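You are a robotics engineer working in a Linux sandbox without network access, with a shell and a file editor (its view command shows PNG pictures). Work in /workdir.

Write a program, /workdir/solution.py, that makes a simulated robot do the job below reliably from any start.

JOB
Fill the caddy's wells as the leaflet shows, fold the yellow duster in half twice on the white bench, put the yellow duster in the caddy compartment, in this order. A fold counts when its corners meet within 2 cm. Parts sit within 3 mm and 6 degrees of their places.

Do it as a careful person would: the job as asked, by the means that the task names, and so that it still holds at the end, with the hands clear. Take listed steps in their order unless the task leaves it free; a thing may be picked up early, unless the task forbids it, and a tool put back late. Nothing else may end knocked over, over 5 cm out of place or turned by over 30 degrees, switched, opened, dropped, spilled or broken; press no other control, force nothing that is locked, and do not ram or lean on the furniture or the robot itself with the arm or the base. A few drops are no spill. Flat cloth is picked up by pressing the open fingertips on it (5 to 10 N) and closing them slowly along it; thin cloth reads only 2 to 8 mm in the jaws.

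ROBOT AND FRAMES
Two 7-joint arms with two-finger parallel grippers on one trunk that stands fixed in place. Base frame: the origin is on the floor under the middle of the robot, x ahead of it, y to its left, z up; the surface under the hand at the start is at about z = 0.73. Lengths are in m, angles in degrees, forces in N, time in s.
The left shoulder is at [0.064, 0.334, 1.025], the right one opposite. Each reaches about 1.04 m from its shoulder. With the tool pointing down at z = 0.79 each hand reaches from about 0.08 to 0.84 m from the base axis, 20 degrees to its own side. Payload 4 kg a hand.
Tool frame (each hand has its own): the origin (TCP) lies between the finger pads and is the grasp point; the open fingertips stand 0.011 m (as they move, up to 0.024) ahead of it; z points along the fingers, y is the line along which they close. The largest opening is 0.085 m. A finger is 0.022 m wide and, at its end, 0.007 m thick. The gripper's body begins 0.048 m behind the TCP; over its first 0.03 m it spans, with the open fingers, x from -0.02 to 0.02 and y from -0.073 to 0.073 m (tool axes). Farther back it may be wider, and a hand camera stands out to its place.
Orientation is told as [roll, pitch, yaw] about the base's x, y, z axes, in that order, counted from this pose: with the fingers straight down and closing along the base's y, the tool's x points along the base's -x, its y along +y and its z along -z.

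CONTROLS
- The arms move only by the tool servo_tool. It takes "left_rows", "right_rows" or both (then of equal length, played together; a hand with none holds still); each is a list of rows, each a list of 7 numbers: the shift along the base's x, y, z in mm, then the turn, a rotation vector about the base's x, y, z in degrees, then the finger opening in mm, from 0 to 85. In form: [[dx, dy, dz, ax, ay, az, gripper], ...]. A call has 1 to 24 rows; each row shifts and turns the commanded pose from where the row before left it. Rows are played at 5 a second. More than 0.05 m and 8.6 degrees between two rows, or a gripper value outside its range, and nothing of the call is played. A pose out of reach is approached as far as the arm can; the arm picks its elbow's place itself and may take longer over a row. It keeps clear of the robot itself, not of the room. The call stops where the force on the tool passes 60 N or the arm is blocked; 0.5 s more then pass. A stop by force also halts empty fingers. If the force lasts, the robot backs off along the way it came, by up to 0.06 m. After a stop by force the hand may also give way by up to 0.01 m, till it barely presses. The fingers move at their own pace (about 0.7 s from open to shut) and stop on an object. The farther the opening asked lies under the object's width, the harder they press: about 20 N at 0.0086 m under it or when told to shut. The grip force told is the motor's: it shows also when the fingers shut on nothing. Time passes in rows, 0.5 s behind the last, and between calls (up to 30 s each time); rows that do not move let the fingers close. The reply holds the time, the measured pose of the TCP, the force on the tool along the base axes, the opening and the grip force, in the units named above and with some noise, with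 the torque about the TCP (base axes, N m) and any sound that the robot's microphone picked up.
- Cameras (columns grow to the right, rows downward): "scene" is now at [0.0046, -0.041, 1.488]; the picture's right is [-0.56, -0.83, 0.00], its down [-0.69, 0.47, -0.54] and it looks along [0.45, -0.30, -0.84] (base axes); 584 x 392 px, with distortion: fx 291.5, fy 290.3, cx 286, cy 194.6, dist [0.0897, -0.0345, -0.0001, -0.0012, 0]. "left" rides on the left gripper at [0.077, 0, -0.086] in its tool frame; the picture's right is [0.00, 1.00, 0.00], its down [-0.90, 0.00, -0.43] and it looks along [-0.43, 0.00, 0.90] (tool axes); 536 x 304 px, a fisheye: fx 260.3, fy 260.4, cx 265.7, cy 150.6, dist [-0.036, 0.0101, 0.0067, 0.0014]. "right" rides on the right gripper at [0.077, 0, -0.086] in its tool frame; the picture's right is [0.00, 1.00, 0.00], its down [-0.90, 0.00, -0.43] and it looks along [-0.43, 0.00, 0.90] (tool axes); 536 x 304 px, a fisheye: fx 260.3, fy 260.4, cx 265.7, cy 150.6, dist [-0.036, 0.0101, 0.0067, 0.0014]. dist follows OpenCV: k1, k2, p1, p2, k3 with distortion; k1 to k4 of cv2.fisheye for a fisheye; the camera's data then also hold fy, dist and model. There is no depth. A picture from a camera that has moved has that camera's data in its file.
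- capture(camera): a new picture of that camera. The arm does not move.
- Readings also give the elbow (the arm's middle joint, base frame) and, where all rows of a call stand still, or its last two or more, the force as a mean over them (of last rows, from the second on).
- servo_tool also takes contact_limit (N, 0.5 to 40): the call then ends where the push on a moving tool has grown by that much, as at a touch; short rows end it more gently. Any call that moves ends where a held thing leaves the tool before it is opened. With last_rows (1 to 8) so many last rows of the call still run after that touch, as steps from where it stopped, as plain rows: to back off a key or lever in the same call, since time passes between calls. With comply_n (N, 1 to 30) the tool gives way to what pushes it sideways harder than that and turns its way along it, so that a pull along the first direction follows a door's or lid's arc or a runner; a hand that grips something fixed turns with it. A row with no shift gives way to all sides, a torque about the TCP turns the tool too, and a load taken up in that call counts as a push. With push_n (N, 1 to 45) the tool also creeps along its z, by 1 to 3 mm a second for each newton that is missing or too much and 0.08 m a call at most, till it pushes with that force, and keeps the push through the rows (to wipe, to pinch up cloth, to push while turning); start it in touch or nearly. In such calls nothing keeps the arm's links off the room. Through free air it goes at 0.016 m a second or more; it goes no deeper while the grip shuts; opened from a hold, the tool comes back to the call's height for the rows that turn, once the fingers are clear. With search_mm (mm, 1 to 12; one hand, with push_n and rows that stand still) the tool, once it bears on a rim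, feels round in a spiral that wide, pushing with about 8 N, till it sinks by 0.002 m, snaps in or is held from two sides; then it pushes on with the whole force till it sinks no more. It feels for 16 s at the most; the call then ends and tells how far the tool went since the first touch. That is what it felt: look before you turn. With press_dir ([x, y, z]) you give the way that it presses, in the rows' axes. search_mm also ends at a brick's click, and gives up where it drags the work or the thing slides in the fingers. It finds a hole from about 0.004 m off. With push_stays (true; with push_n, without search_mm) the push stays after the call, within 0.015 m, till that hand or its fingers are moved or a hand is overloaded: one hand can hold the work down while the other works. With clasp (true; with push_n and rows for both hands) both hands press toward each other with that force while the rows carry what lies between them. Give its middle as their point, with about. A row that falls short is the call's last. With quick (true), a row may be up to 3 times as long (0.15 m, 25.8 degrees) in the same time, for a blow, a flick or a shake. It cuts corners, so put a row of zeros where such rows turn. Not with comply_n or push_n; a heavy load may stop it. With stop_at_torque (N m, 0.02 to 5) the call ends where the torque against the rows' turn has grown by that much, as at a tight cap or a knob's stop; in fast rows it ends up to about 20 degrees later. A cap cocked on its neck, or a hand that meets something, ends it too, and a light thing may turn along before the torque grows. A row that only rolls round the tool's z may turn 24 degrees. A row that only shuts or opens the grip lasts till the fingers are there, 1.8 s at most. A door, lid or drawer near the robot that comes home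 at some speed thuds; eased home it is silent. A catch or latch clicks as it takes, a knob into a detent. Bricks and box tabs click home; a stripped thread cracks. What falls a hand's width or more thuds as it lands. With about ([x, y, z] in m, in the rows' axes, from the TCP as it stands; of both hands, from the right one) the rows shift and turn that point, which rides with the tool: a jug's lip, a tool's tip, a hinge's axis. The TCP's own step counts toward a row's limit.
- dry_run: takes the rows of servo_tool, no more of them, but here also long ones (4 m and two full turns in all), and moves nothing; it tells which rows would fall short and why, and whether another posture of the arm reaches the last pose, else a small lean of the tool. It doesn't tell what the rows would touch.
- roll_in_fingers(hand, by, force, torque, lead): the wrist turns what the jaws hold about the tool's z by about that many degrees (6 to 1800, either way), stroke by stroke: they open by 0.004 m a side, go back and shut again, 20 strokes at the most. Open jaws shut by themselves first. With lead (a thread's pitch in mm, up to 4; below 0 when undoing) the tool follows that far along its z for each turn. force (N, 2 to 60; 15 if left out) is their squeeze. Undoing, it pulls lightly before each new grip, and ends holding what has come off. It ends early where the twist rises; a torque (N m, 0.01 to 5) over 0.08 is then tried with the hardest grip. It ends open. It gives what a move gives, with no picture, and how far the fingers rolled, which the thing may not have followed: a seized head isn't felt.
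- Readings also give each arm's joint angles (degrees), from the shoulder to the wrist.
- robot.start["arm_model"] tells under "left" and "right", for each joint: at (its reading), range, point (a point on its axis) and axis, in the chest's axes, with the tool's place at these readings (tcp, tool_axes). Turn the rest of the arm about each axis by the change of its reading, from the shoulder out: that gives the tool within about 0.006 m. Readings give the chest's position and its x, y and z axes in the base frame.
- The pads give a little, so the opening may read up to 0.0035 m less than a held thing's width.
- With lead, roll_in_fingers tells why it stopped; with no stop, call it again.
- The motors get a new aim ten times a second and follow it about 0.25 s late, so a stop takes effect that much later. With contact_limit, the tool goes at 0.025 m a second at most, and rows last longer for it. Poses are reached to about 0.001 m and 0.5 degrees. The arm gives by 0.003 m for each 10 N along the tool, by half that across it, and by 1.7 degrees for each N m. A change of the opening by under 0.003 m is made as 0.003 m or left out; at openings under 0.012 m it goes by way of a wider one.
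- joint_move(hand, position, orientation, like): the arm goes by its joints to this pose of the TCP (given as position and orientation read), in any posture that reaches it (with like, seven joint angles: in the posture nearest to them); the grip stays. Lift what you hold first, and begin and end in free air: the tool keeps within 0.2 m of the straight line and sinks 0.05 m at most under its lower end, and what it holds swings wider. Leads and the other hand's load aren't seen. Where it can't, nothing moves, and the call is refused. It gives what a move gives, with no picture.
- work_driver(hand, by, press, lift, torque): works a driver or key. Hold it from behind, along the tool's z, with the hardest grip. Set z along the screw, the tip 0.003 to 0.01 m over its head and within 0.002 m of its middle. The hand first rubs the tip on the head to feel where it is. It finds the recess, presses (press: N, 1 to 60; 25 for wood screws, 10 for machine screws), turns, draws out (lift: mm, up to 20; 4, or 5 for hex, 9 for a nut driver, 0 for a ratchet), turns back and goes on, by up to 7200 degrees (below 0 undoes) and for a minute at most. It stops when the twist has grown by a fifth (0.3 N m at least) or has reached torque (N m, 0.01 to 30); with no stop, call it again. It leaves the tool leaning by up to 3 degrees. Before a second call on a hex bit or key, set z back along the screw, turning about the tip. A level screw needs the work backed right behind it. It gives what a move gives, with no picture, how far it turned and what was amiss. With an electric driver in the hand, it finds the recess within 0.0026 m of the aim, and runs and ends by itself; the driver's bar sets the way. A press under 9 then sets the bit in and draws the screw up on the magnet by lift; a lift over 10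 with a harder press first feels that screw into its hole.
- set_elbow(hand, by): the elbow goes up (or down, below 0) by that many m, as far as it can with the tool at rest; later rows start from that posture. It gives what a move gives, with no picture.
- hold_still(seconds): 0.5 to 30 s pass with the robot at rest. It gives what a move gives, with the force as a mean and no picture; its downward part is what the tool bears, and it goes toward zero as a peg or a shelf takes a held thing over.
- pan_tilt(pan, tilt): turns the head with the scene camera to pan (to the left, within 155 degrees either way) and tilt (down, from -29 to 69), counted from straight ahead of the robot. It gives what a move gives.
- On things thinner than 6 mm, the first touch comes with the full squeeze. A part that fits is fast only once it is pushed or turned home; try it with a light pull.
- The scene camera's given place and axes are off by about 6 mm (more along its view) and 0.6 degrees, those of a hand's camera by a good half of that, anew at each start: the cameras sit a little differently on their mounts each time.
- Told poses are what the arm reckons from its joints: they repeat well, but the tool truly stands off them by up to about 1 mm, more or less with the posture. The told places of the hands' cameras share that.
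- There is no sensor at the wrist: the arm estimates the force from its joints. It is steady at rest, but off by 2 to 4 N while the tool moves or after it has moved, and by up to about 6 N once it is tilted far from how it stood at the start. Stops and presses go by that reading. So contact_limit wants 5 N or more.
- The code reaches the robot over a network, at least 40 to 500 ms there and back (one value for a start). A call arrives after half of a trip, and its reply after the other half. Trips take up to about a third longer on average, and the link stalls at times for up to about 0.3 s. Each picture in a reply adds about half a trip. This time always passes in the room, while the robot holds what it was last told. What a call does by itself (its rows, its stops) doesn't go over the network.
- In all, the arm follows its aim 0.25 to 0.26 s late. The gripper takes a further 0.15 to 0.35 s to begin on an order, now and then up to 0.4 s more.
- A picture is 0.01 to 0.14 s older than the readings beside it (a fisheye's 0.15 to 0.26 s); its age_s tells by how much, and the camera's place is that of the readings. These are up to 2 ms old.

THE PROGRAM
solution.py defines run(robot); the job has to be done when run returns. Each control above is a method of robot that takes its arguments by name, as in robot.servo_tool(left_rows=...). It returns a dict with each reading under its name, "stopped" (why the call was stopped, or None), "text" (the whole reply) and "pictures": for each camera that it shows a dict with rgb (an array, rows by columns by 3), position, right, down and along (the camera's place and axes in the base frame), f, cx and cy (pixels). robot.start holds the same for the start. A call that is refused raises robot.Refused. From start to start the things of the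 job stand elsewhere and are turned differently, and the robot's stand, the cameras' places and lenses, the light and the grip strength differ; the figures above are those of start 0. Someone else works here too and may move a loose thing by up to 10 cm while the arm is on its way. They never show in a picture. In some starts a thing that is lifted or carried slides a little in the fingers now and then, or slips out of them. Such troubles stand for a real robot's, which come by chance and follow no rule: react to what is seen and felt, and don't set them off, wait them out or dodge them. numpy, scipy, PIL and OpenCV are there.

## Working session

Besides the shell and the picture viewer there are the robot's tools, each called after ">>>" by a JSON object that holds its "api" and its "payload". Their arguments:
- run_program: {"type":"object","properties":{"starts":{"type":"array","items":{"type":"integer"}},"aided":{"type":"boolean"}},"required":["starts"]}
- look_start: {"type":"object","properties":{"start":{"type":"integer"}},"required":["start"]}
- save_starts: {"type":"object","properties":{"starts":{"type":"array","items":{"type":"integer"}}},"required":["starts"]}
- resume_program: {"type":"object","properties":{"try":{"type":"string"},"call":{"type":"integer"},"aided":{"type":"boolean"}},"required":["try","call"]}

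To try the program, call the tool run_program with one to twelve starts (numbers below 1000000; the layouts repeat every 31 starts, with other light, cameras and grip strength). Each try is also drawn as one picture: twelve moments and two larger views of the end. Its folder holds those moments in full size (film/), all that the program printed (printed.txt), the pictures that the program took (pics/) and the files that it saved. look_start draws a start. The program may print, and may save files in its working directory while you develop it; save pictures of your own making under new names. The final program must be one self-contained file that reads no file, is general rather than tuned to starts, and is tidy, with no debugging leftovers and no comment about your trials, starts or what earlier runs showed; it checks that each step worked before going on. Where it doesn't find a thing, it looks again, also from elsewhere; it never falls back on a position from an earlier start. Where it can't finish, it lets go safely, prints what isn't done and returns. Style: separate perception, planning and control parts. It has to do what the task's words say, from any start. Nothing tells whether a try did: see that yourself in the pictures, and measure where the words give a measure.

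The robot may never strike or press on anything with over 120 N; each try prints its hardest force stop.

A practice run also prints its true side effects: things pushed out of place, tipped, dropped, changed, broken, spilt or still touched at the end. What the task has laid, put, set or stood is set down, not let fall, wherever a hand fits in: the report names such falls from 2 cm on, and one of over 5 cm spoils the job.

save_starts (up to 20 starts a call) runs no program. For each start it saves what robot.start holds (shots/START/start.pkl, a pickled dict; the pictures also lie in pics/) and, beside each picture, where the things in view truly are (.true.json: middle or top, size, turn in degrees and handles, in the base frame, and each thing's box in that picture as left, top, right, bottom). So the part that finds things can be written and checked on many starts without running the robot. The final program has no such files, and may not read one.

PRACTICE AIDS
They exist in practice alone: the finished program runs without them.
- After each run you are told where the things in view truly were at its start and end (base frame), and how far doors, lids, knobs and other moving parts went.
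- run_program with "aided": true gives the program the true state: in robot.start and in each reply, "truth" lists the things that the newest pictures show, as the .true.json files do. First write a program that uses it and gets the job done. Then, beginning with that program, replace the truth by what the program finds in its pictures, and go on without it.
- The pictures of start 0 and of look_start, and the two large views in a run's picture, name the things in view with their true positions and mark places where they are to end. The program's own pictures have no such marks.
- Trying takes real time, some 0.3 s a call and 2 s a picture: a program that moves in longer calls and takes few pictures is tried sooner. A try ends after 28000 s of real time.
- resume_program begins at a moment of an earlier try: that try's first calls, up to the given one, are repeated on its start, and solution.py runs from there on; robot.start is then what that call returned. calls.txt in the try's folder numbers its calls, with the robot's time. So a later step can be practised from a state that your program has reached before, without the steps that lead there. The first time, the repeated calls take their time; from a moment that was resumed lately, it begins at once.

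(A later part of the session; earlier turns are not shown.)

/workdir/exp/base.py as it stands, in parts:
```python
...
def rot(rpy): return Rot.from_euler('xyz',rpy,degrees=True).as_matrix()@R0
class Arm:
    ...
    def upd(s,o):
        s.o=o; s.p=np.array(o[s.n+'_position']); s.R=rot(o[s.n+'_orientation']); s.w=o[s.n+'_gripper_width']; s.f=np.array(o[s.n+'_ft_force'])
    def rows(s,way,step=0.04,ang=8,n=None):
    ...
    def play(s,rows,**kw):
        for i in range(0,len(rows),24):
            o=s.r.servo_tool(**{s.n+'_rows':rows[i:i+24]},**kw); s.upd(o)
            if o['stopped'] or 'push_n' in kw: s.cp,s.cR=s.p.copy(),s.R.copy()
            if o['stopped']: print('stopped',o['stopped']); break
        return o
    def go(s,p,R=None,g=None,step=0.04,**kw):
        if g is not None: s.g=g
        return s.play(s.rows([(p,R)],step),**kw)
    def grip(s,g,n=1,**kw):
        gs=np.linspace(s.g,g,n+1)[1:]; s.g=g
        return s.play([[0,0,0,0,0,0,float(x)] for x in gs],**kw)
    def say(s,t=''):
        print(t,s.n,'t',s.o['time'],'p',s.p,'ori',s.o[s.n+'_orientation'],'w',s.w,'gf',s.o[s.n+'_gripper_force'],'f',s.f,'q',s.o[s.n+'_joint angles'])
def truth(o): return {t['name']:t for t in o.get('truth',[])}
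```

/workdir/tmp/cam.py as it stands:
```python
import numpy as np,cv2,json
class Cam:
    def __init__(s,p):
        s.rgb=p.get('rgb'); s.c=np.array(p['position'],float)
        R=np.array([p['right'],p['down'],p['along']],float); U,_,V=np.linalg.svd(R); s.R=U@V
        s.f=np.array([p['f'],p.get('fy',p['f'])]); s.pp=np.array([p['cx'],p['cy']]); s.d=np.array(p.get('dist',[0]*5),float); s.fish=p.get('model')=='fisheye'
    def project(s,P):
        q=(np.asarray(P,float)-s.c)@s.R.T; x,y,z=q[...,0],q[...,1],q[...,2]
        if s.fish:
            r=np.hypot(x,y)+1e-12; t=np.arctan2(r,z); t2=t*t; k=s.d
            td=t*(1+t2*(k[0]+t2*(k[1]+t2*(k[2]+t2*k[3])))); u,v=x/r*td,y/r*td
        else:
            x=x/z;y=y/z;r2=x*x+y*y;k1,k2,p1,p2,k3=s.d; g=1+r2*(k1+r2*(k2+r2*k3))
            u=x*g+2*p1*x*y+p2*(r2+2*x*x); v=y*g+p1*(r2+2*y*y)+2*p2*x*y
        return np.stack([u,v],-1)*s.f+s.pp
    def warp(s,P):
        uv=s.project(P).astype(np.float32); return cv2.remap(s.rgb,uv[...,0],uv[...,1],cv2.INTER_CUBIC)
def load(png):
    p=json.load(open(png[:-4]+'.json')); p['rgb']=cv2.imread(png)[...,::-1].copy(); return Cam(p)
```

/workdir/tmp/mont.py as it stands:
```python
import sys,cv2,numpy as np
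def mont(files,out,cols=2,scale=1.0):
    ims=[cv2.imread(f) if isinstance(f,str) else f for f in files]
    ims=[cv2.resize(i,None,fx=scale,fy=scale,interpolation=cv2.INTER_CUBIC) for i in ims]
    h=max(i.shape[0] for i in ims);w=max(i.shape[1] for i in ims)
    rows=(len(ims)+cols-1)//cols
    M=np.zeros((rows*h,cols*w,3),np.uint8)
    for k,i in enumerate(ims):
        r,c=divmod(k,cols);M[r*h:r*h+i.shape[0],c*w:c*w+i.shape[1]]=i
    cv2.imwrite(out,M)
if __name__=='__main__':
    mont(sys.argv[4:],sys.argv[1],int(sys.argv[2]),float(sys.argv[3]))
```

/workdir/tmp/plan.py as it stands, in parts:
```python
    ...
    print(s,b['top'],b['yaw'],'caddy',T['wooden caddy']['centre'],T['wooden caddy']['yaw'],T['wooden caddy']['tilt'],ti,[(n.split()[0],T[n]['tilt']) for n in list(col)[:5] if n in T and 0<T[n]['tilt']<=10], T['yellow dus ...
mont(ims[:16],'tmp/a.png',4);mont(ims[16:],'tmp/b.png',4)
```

>>> {"api": "run_program", "payload": {"starts": [0], "aided": true}}

```text
start 0: the program ran to its end; ended at 44 s after 47 calls; force stops 1, the hardest at 60 N; side effects: none; picture: runs/004_start0/film.png
truly, at the start (base frame, m): wooden caddy middle [0.359, -0.197, 0.752], turned -90.0 degrees; green wax pot middle [0.449, -0.031, 0.752], turned -7.0 degrees; orange polish bottle middle [0.666, -0.066, 0.768], turned 56.0 degrees; blue polish bottle middle [0.438, -0.352, 0.768], turned -85.0 degrees; white swab tube middle [0.556, -0.043, 0.764], turned -9.0 degrees; red buffing brush middle [0.605, -0.049, 0.766], turned -137.0 degrees; yellow duster middle [0.426, -0.558, 0.73], its own corners [[0.309, -0.417, 0.731], [0.285, -0.665, 0.731], [0.535, -0.692, 0.731], [0.559, -0.444, 0.731]], 100% lying open; white bench top [0.497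, -0.377, 0.73], turned -90.0 degrees; caddy compartment top [0.333, -0.197, 0.745], turned -90.0 degrees; polishing project board middle [0.402, -0.197, 0.734], turned -90.0 degrees; polishing kit leaflet middle [0.686, -0.347, 0.863], turned -90.0 degrees; primer can middle [0.717, -0.677, 0.809], turned -105.0 degrees
truly, at the end (base frame, m): wooden caddy middle [0.359, -0.197, 0.752], turned -90.0 degrees; green wax pot middle [0.449, -0.031, 0.752], turned -7.0 degrees; orange polish bottle middle [0.666, -0.066, 0.768], turned 56.0 degrees; blue polish bottle middle [0.438, -0.352, 0.768], turned -84.0 degrees; white swab tube middle [0.556, -0.043, 0.764], turned -9.0 degrees; red buffing brush middle [0.605, -0.049, 0.766], turned -137.0 degrees; yellow duster middle [0.426, -0.558, 0.73], its own corners [[0.309, -0.417, 0.731], [0.285, -0.665, 0.731], [0.535, -0.692, 0.731], [0.559, -0.444, 0.731]], 100% lying open; white bench top [0.497, -0.377, 0.73], turned -90.0 degrees; caddy compartment top [0.333, -0.197, 0.745], turned -90.0 degrees; polishing project board middle [0.402, -0.197, 0.734], turned -90.0 degrees; polishing kit leaflet middle [0.686, -0.347, 0.863], turned -90.0 degrees
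truly, parts that move: door lever turns from 0 (shut) to 40 (open) degrees: -0 at the start, -0 to -0 on the way, -0 at the end
 [0.1, -0.1, 70.2] w 0.0851 gf 0.0 f [-0.4 -0.7  0.5] q [45.4, 41.6, 40.2, 81.8, -27.9, 66.7, -111.1]
stopped stopped in row 2 (right hand): the force on the tool passed its limit at 60 N (the readings are from after the stop); the commanded pose is now the measured one
time: 32.6
left_position: [0.2994, 0.1998, 1.0794]
left_orientation: [-0.1, -0.1, 0.1]
left_ft_force: [2.0, -0.1, -0.1]
left_mean force: [1.96, 0.24, -0.15]
left_torque: [0.01, 0.2, 0.09]
left_gripper_width: 0.0851
left_gripper_force: 0.1
left_joint angles: [34.5, -5.3, 5.7, 105.3, 0.5, 79.8, 150.9]
left_elbow: [0.032, 0.356, 1.4441]
right_position: [0.4383, -0.3532, 0.78]
right_orientation: [0.0, -0.1, 0.1]
right_ft_force: [1.3, -0.1, 4.4]
right_mean force: [0.99, -0.14, 3.41]
right_torque: [-0.2, 0.11, -0.09]
right_gripper_width: 0.0296
right_gripper_force: 19.9
right_joint angles: [29.3, 42.4, 48.0, 120.4, -50.9, 40.2, -126.7]
right_elbow: [0.3139, -0.1959, 1.3331]
right joints allow a turn about the tool's z of: [60.0, -360.0]
chest position: [-0.0, -0.0001, 1.0249]
chest axes: [[1.0, 0.0, 0.0], [0.0, 1.0, 0.0], [0.0, 0.0, 1.0]]
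head pan, tilt: [-34.1, 57.0]
stops so far: 1, the hardest at 60 N
{'name': 'blue polish bottle', 'centre': [0.437, -0.352, 0.808], 'size': [0.03, 0.03, 0.076], 'yaw': -84.0, 'tilt': 0, 'foot_top_z': [0.77, 0.846]}
stopped stopped in row 2 (right hand): the force on the tool changed by as much as was asked; the commanded pose now lies on the row's line, as far along as the tool got
time: 39.5
left_position: [0.2994, 0.1998, 1.0794]
left_orientation: [-0.1, -0.1, 0.1]
left_ft_force: [2.1, 0.7, -0.2]
left_torque: [-0.08, 0.15, 0.04]
left_gripper_width: 0.0851
left_gripper_force: 0.1
left_joint angles: [34.5, -5.3, 5.7, 105.3, 0.5, 79.8, 150.9]
left_elbow: [0.032, 0.3559, 1.4441]
right_position: [0.4384, -0.3521, 0.7801]
right_orientation: [0.1, 0.0, 0.1]
right_ft_force: [0.2, 0.5, 2.9]
right_torque: [-0.01, 0.01, 0.09]
right_gripper_width: 0.0296
right_gripper_force: 20.1
right_joint angles: [29.2, 42.3, 47.7, 120.3, -50.6, 40.2, -127.0]
right_elbow: [0.314, -0.1971, 1.333]
right joints allow a turn about the tool's z of: [60.0, -360.0]
chest position: [-0.0, -0.0001, 1.0249]
chest axes: [[1.0, 0.0, 0.0], [0.0, 1.0, 0.0], [0.0, 0.0, 1.0]]
head pan, tilt: [-34.1, 57.0]
stops so far: 1, the hardest at 60 N
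stopped in row 2 (right hand): the force on the tool changed by as much as was asked; the commanded pose now lies on the row's line, as far along as the tool got
```

```bash
cd /workdir; ls runs/004_start0 runs/004_start0/pics | grep -v json | tr '\n' ' '; cut -c1-400 runs/004_start0/printed.txt | head -70; cut -c1-200 runs/004_start0/calls.txt | head -50
```

```text
runs/004_start0: calls.txt film film.png pics printed.txt solution.py  runs/004_start0/pics: 000_left.png 000_right.png 000_scene.png 003_right.png 007_right.png 009_right.png 011_right.png 013_right.png 016_right.png 018_right.png 021_right.png 024_right.png 026_right.png 028_right.png 030_right.png 034_right.png 037_right.png 039_right.png 041_right.png 043_right.png 046_right.png 047_scene.png 054_right.png ['Refused', 'start']
dict_keys(['stopped', 'text', 'time', 'left_position', 'left_orientation', 'left_ft_force', 'left_torque', 'left_gripper_width', 'left_gripper_force', 'left_joint angles', 'left_elbow', 'right_position', 'right_orientation', 'right_ft_force', 'right_torque', 'right_gripper_width', 'right_gripper_force', 'right_joint angles', 'right_elbow', 'chest position', 'chest axes', 'head pan, tilt', 'truth',
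<class 'list'> [{'name': 'wooden caddy', 'centre': [0.359, -0.197, 0.752], 'size': [0.24, 0.24, 0.026], 'yaw': -90.0, 'tilt': 0, 'foot_top_z': [0.739, 0.765]}, {'name': 'green wax pot', 'centre': [0.449, -0.031, 0.752], 'size': [0.041, 0.041, 0.044], 'yaw': -7.0, 'tilt': 0, 'foot_top_z': [0.73, 0.773]}, {'name': 'orange polish bottle', 'centre': [0.666, -0.066, 0.768], 'size': [0.03, 0.03, 0.076],
2.514829635620117
time: 2.3
left_position: [0.3762, -0.008, 1.0818]
left_orientation: [-0.1, -0.1, 0.1]
left_ft_force: [-0.1, 0.1, 0.0]
left_torque: [0.0, -0.02, 0.11]
left_gripper_width: 0.0851
left_gripper_force: 0.0
left_joint angles: [47.7, 20.7, 1.4, 74.2, -0.5, 85.0, 133.6]
left_elbow: [0.1639, 0.224, 1.4179]
right_position: [0.3597, -0.3505, 1.0293]
right_orientation: [0.0, 0.0, 0.1]
right_ft_force: [0.4, 0.0, 0.6]
right_torque: [-0.06, 0.03, -0.06]
right_gripper_width: 0.0851
right_gripper_force: 0.1
right_joint angles: [4.5, 0.4, 8.8, 109.4, 0.0, 70.1, -175.7]
right_elbow: [0.0638, -0.3351, 1.446]
right joints allow a turn about the tool's z of: [0.0, -350.0]
chest position: [-0.0, -0.0001, 1.0249]
chest axes: [[1.0, 0.0, 0.0], [0.0, 1.0, 0.0], [0.0, 0.0, 1.0]]
head pan, tilt: [-34.1, 57.0]
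dict_keys(['stopped', 'text', 'time', 'left_position', 'left_orientation', 'left_ft_force', 'left_torque', 'left_gripper_width', 'left_gripper_force', 'left_joint angles', 'left_elbow', 'right_position', 'right_orientation', 'right_ft_force', 'right_torque', 'right_gripper_width', 'right_gripper_force', 'right_joint angles', 'right_elbow', "right joints allow a turn about the tool's z of", 'chest 
1.3823237419128418
taken
dict_keys(['stopped', 'text', 'taken', 'truth', 'pictures'])
{'stopped': None, 'text': 'right hand would fall short: row 1 (row 1: joint 7 at its end (1 is at the shoulder); short by 0.236 m and 0.0 degrees; no clear posture reaches the last pose from here)', 'right hand would fall short': 'row 1 (row 1: joint 7 at its end (1 is at the shoulder); short by 0.236 m and 0.0 degrees; no clear posture reaches the last pose from here)', 'truth': [{'name': 'wooden
 right t 23.4 p [ 0.5503 -0.1205  0.9   ] ori [0.1, -0.1, 70.2] w 0.0851 gf 0.0 f [-0.4 -0.7  0.5] q [45.4, 41.6, 40.2, 81.8, -27.9, 66.7, -111.1]
stopped stopped in row 2 (right hand): the force on the tool passed its limit at 60 N (the readings are from after the stop); the commanded pose is now the measured one
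time: 32.6
left_position: [0.2994, 0.1998, 1.0794]
left_orientation: [-0.1, -0.1, 0.1]
left_ft_force: [2.0, -0.1, -0.1]
left_mean force: [1.96, 0.24, -0.15]
left_torque: [0.01, 0.2, 0.09]
left_gripper_width: 0.0851
left_gripper_force: 0.1
left_joint angles: [34.5, -5.3, 5.7, 105.3, 0.5, 79.8, 150.9]
left_elbow: [0.032, 0.356, 1.4441]
right_position: [0.4383, -0.3532, 0.78]
right_orientation: [0.0, -0.1, 0.1]
right_ft_force: [1.3, -0.1, 4.4]
right_mean force: [0.99, -0.14, 3.41]
right_torque: [-0.2, 0.11, -0.09]
right_gripper_width: 0.0296
right_gripper_force: 19.9
right_joint angles: [29.3, 42.4, 48.0, 120.4, -50.9, 40.2, -126.7]
right_elbow: [0.3139, -0.1959, 1.3331]
right joints allow a turn about the tool's z of: [60.0, -360.0]
chest position: [-0.0, -0.0001, 1.0249]
chest axes: [[1.0, 0.0, 0.0], [0.0, 1.0, 0.0], [0.0, 0.0, 1.0]]
head pan, tilt: [-34.1, 57.0]
stops so far: 1, the hardest at 60 N
{'name': 'blue polish bottle', 'centre': [0.437, -0.352, 0.808], 'size': [0.03, 0.03, 0.076], 'yaw': -84.0, 'tilt': 0, 'foot_top_z': [0.77, 0.846]}
stopped stopped in row 2 (right hand): the force on the tool changed by as much as was asked; the commanded pose now lies on the row's line, as far along as the tool got
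time: 39.5
left_position: [0.2994, 0.1998, 1.0794]
left_orientation: [-0.1, -0.1, 0.1]
left_ft_force: [2.1, 0.7, -0.2]
left_torque: [-0.08, 0.15, 0.04]
left_gripper_width: 0.0851
left_gripper_force: 0.1
left_joint angles: [34.5, -5.3, 5.7, 105.3, 0.5, 79.8, 150.9]
left_elbow: [0.032, 0.3559, 1.4441]
right_position: [0.4384, -0.3521, 0.7801]
right_orientation: [0.1, 0.0, 0.1]
right_ft_force: [0.2, 0.5, 2.9]
1 2.3 s servo_tool
2 4.2 s servo_tool
3 4.3 s capture
4 4.4 s dry_run
5 7.8 s servo_tool
6 7.8 s capture
7 9.1 s servo_tool
8 9.2 s capture
9 10.6 s servo_tool
10 10.7 s capture
11 11.9 s servo_tool
12 12.0 s capture
13 13.4 s servo_tool
14 13.5 s capture
15 14.7 s servo_tool
16 14.8 s capture
17 16.2 s servo_tool
18 18.2 s servo_tool
19 18.3 s capture
20 19.6 s servo_tool
21 19.6 s capture
22 20.9 s servo_tool
23 21.0 s capture
24 23.4 s servo_tool
25 23.5 s capture
26 24.5 s servo_tool
27 24.6 s capture
28 27.1 s servo_tool
29 28.6 s servo_tool
30 28.7 s capture
31 29.8 s servo_tool
32 29.8 s capture
33 31.1 s servo_tool
34 31.2 s capture
35 32.6 s servo_tool
36 32.7 s capture
37 33.8 s servo_tool
38 33.9 s capture
39 35.3 s servo_tool
40 35.4 s capture
41 35.5 s capture
42 36.9 s servo_tool
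43 39.5 s servo_tool
44 40.7 s servo_tool
45 42.3 s servo_tool
46 43.9 s servo_tool
47 43.9 s capture
```

```bash
cd /workdir; P=runs/004_start0/pics; python3 tmp/mont.py tmp/a.png 3 1.1 $P/0{07,09,11,13,16,18,21,24,26,28,30,34,37,39,41,43,46,54}_right.png
```

```text
(no output)
```

View /workdir/tmp/a.png

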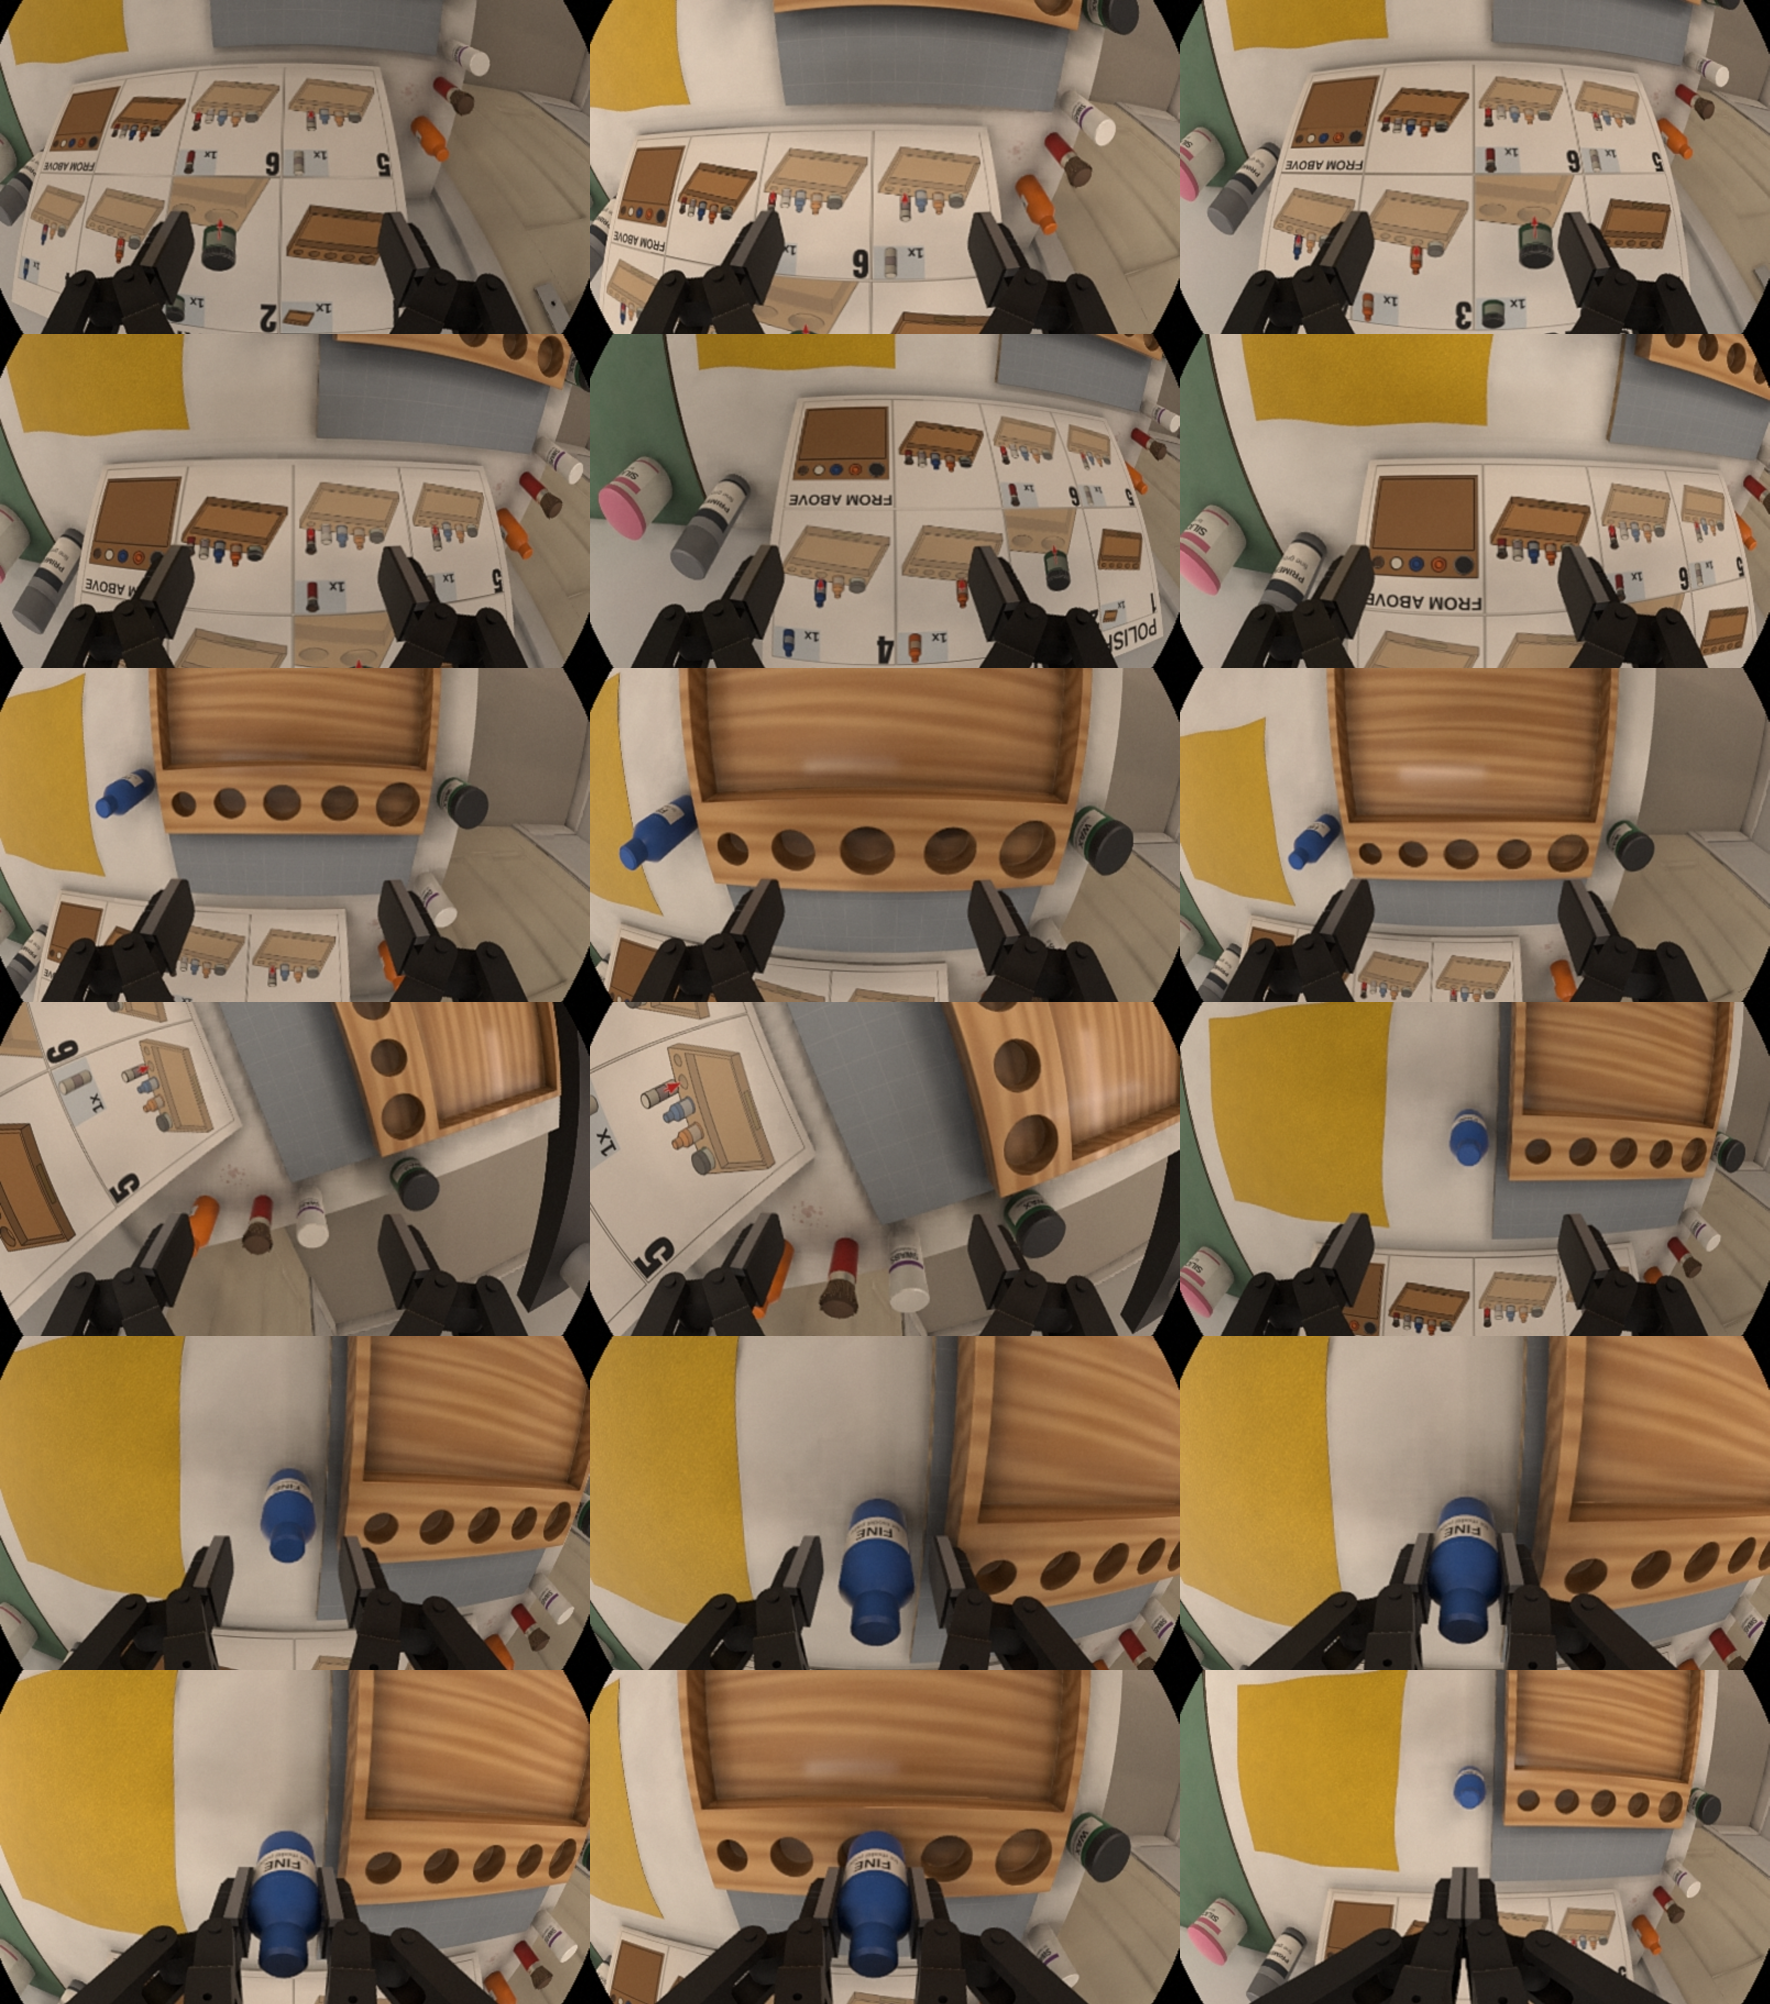

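```bash
cd /workdir; cat > tmp/cad.py <<'E'
import sys; sys.path.insert(0,'tmp')
from cam import *
from mont import mont
ims=[]
for n in (21,24,34,54):
    c=load(f'runs/004_start0/pics/0{n}_right.png')
    r=0.0002
    v,u=np.mgrid[0.135:0.04:-r,0.135:-0.135:-r]
    P=np.stack([0.359+v,-0.197+u,0*u+0.765],-1)
    im=c.warp(P)[...,::-1].copy()
    for k in range(-12,13,2):
        x=int((0.135+k*0.01)/r); cv2.line(im,(x,0),(x,12),(255,255,255),1); cv2.putText(im,str(k*10),(x-10,26),0,.4,(255,255,255),1)
    for k in range(4,14):
        y=int((0.135-k*0.01)/r); cv2.line(im,(0,y),(12,y),(255,255,255),1); cv2.putText(im,str(k*10),(14,y+4),0,.4,(255,255,255),1)
    ims.append(im)
mont(ims,'tmp/a.png',1)
def crop(n,b,s=5):
    im=cv2.imread(f'runs/004_start0/pics/0{n}_right.png')[b[1]:b[3],b[0]:b[2]]; return cv2.resize(im,None,fx=s,fy=s,interpolation=cv2.INTER_CUBIC)
mont([crop(30,(130,150,450,304)),crop('09',(300,0,536,230),3)[::-1,::-1],crop(18,(150,70,400,230))[::-1,::-1]],'tmp/b.png',1)
E
python3 tmp/cad.py
```

```text
(no output)
```

View /workdir/tmp/a.png

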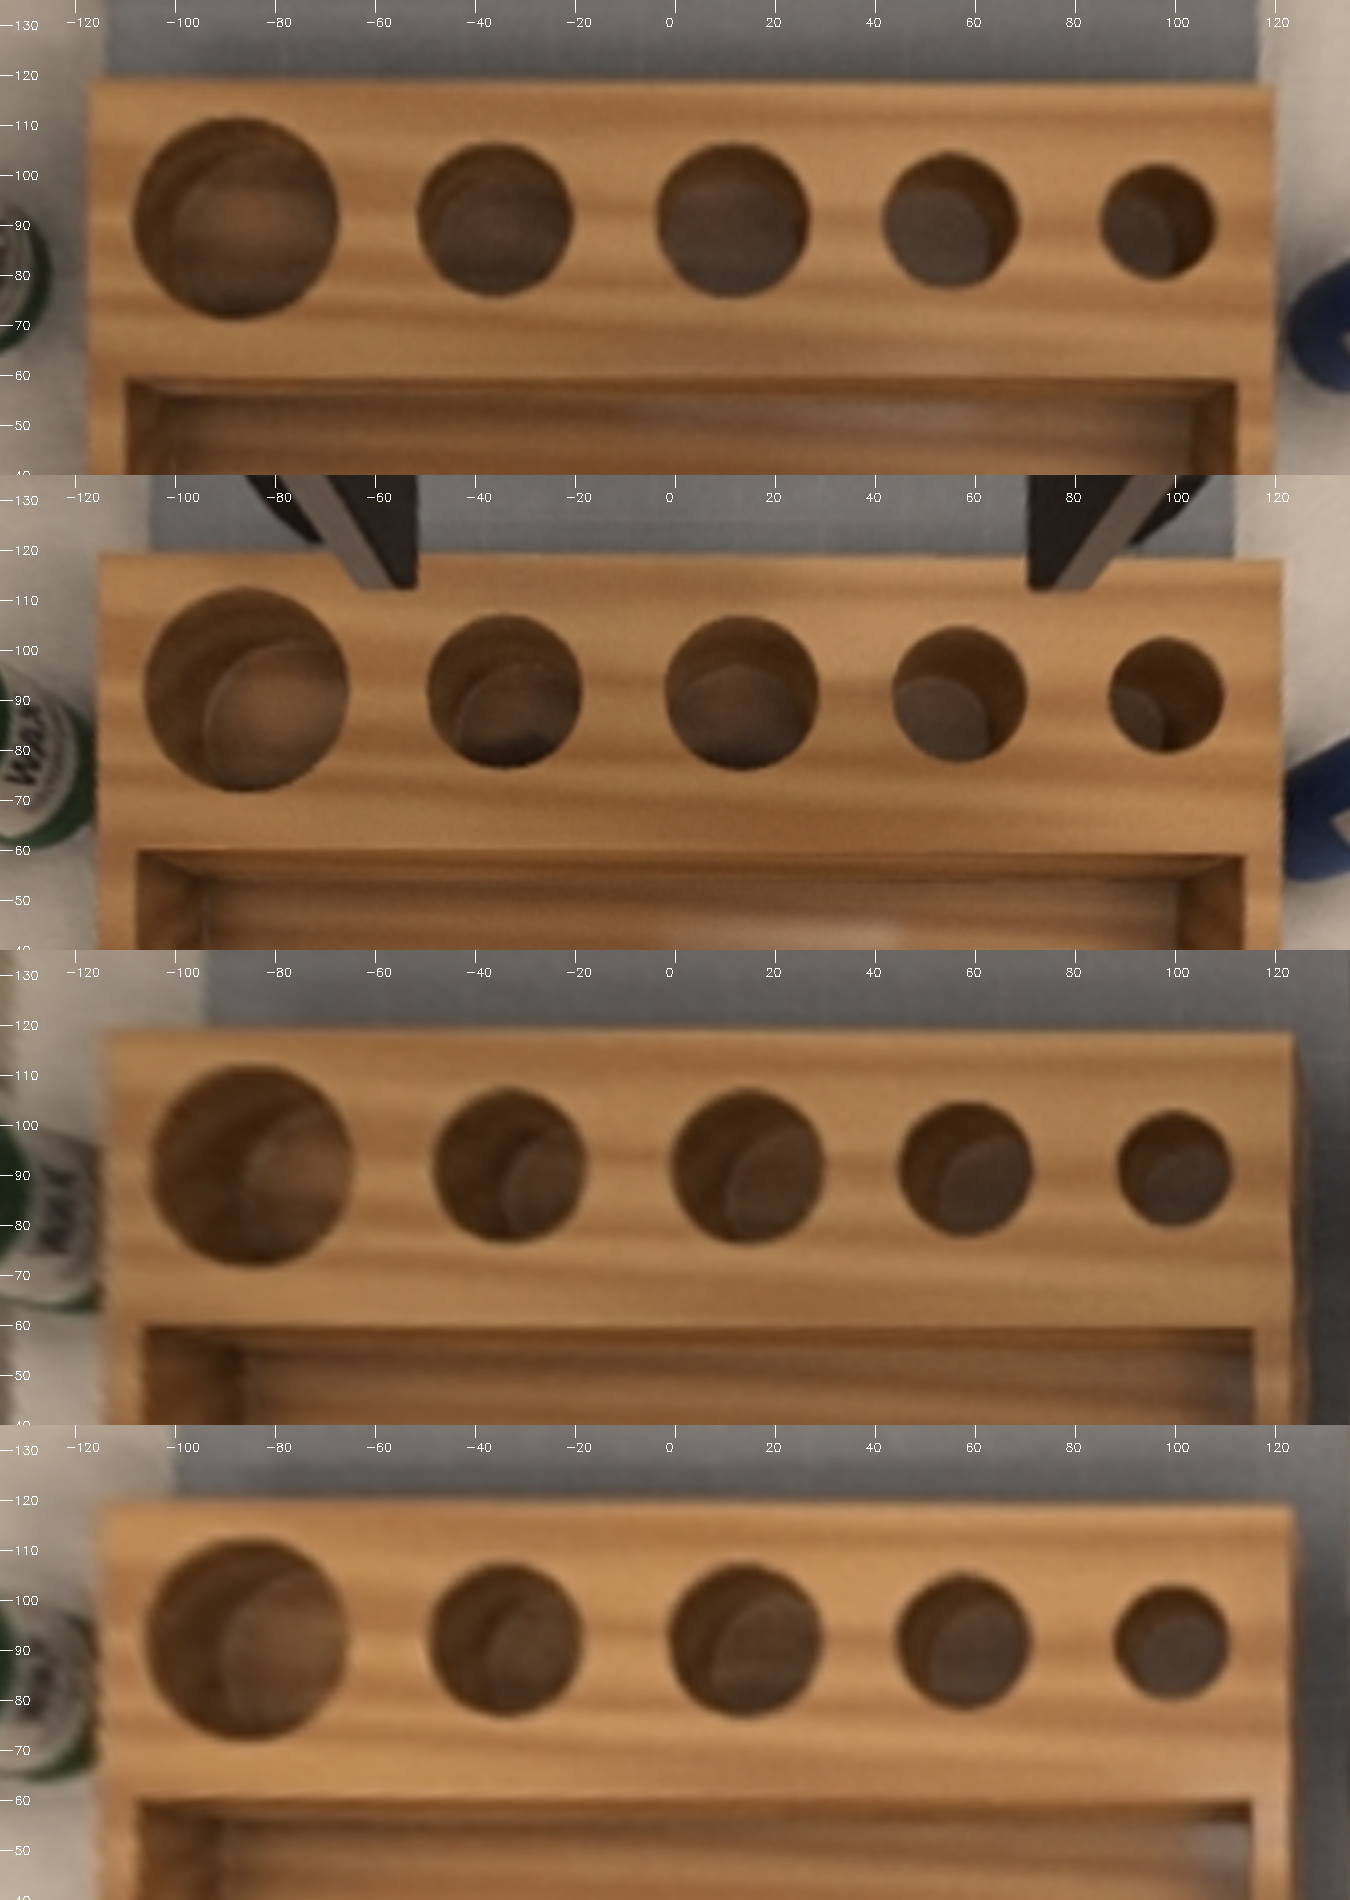

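View /workdir/tmp/b.png

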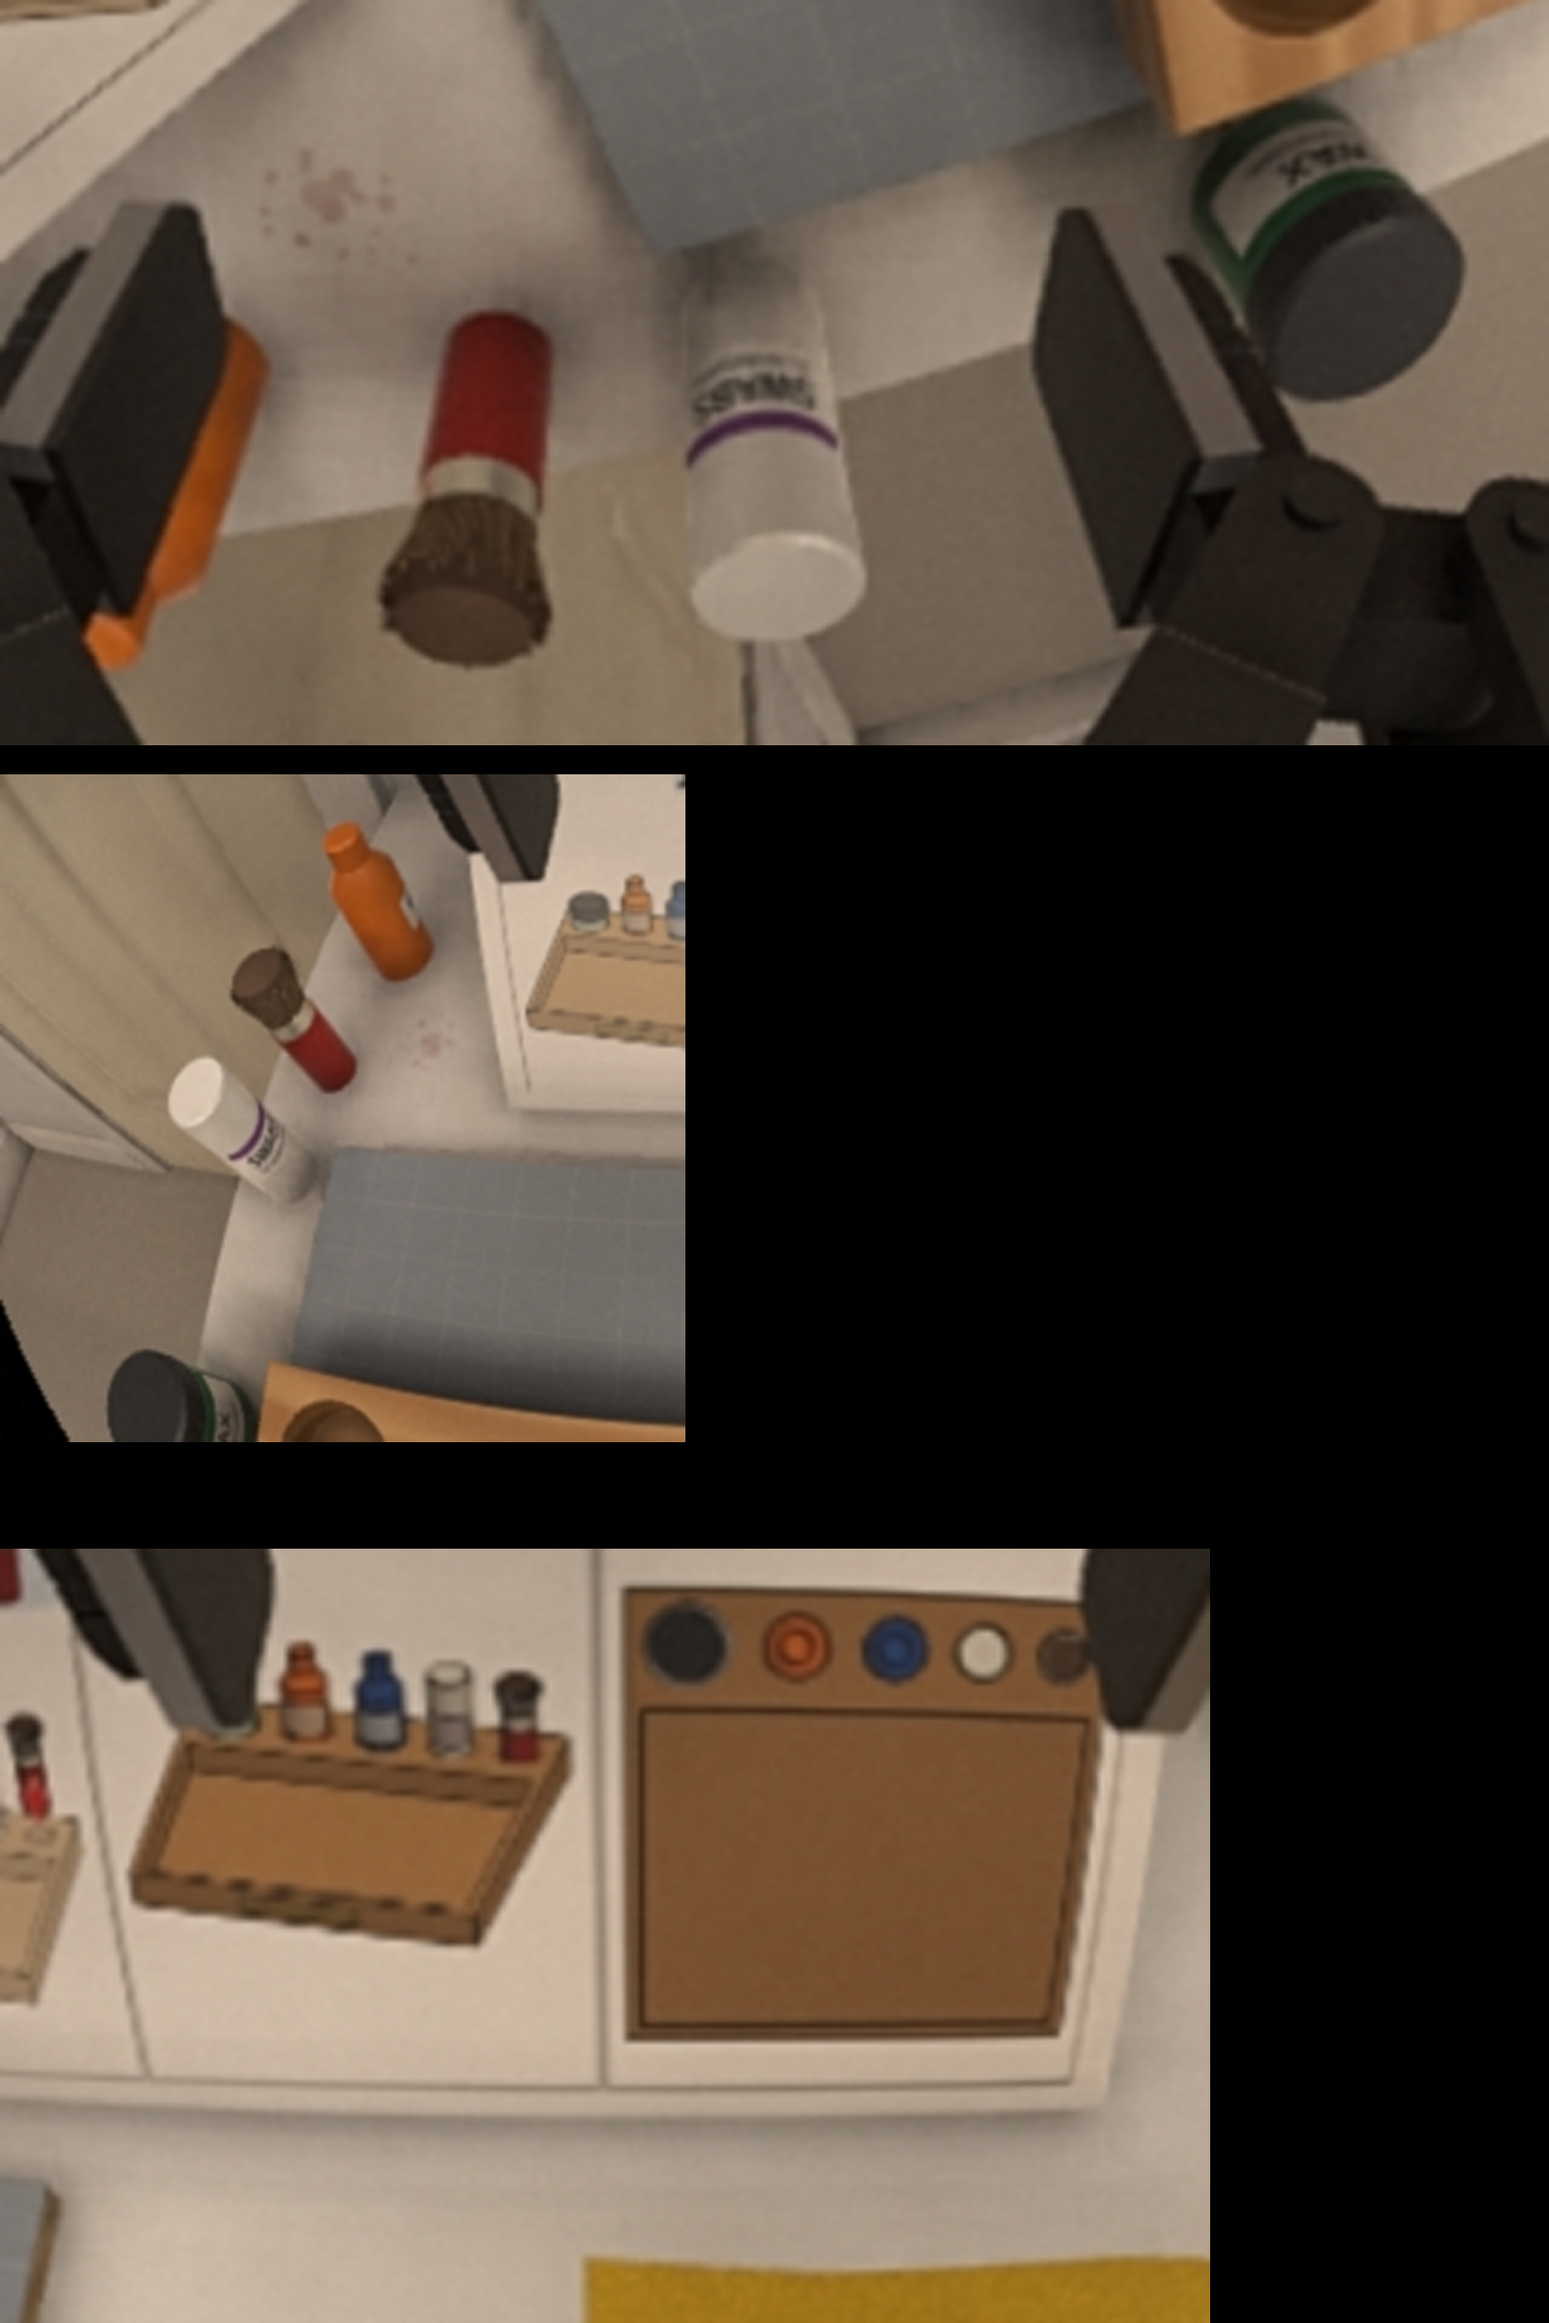

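```bash
cd /workdir; cat >> exp/base.py <<'E'
def yawrot(y,t=0): return Rot.from_euler('z',y,degrees=True).as_matrix()@rot([0,t,0])
def tip(w): return 0.011+np.sqrt(0.0575**2-(0.037-(0.0854-w)/2)**2)-0.044
def cloth(robot,tag='',cam='scene'):
    o=robot.capture(camera=cam); d=truth(o).get('yellow duster')
    print(tag,d and (d['own_corners'],d['top_z'],d['lies_open'])); return d and np.array(d['own_corners'])
E
cat > exp/e2.py <<'E'
import os
def run(robot):
    print(os.getcwd())
    L,R=Arm(robot,'left'),Arm(robot,'right')
    key=round(robot.start['left_position'][0],3)
    c=np.array(truth(robot.start)['yellow duster']['own_corners'])
    var={0.376:(90,30,0.012),0.454:(180,40,0.012)}.get(key,(90,50,0.012))
    print(key,var)
    yaw,w,inset=var
    a=(c[0]+c[1])/2; b=(c[2]+c[3])/2
    a,b=b,a
    u=(b-a)/np.linalg.norm(b-a); ang=np.degrees(np.arctan2(-u[1],-u[0]))
    if yaw==90: inset=w/2000+0.004+0.004
    p=a+u*inset
    L.go([0.25,0.3,1.08])
    Q=yawrot(ang+yaw)
    o=robot.joint_move(hand='right',position=[p[0]-0.05,p[1],0.95],orientation=[0,0,ang+yaw-(360 if ang+yaw>180 else 0)] ,like=[0,20,0,90,0,70,0]); R.upd(o); R.cp,R.cR=R.p.copy(),R.R.copy(); R.say()
    R.go([p[0]-0.05,p[1],0.85],Q,g=w)
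    z=0.731+tip(w/1000)
    R.go([p[0],p[1],z+0.01]); R.say('above'); cloth(robot,'above','right')
    R.go([p[0],p[1],z-0.005],contact_limit=5); R.say('touch')
    R.grip(w,3,push_n=7); R.say('pressed')
    o=R.grip(0,10,push_n=7); R.say('closed');  cloth(robot,'closed','right')
    R.go(R.p+[0,0,0.03],step=0.01); R.say('lifted'); cloth(robot,'lifted','right'); cloth(robot)
    q=b-u*inset
    m=(p+q)/2; r=np.linalg.norm(q-p)/2
    way=[(m-u*r*np.cos(t)+[0,0,0.024+0.85*r*np.sin(t)],None) for t in np.radians([25,45,65,90])]
    R.play(R.rows(way,0.02)); cloth(robot,'top','right'); cloth(robot)
    way=[(m-u*r*np.cos(t)+[0,0,0.028+0.8*r*np.sin(t)],None) for t in np.radians([110,130,150,165,180])]
    R.play(R.rows(way,0.02)); cloth(robot,'down','right'); cloth(robot)
    R.grip(w,4); R.go(R.p+[0,0,0.12],step=0.02);R.grip(85); cloth(robot,'done','right'); cloth(robot)
    R.go([m[0],m[1],0.95]);cloth(robot,'done','right')
E
cat exp/base.py exp/e2.py > solution.py
```

```text
(no output)
```

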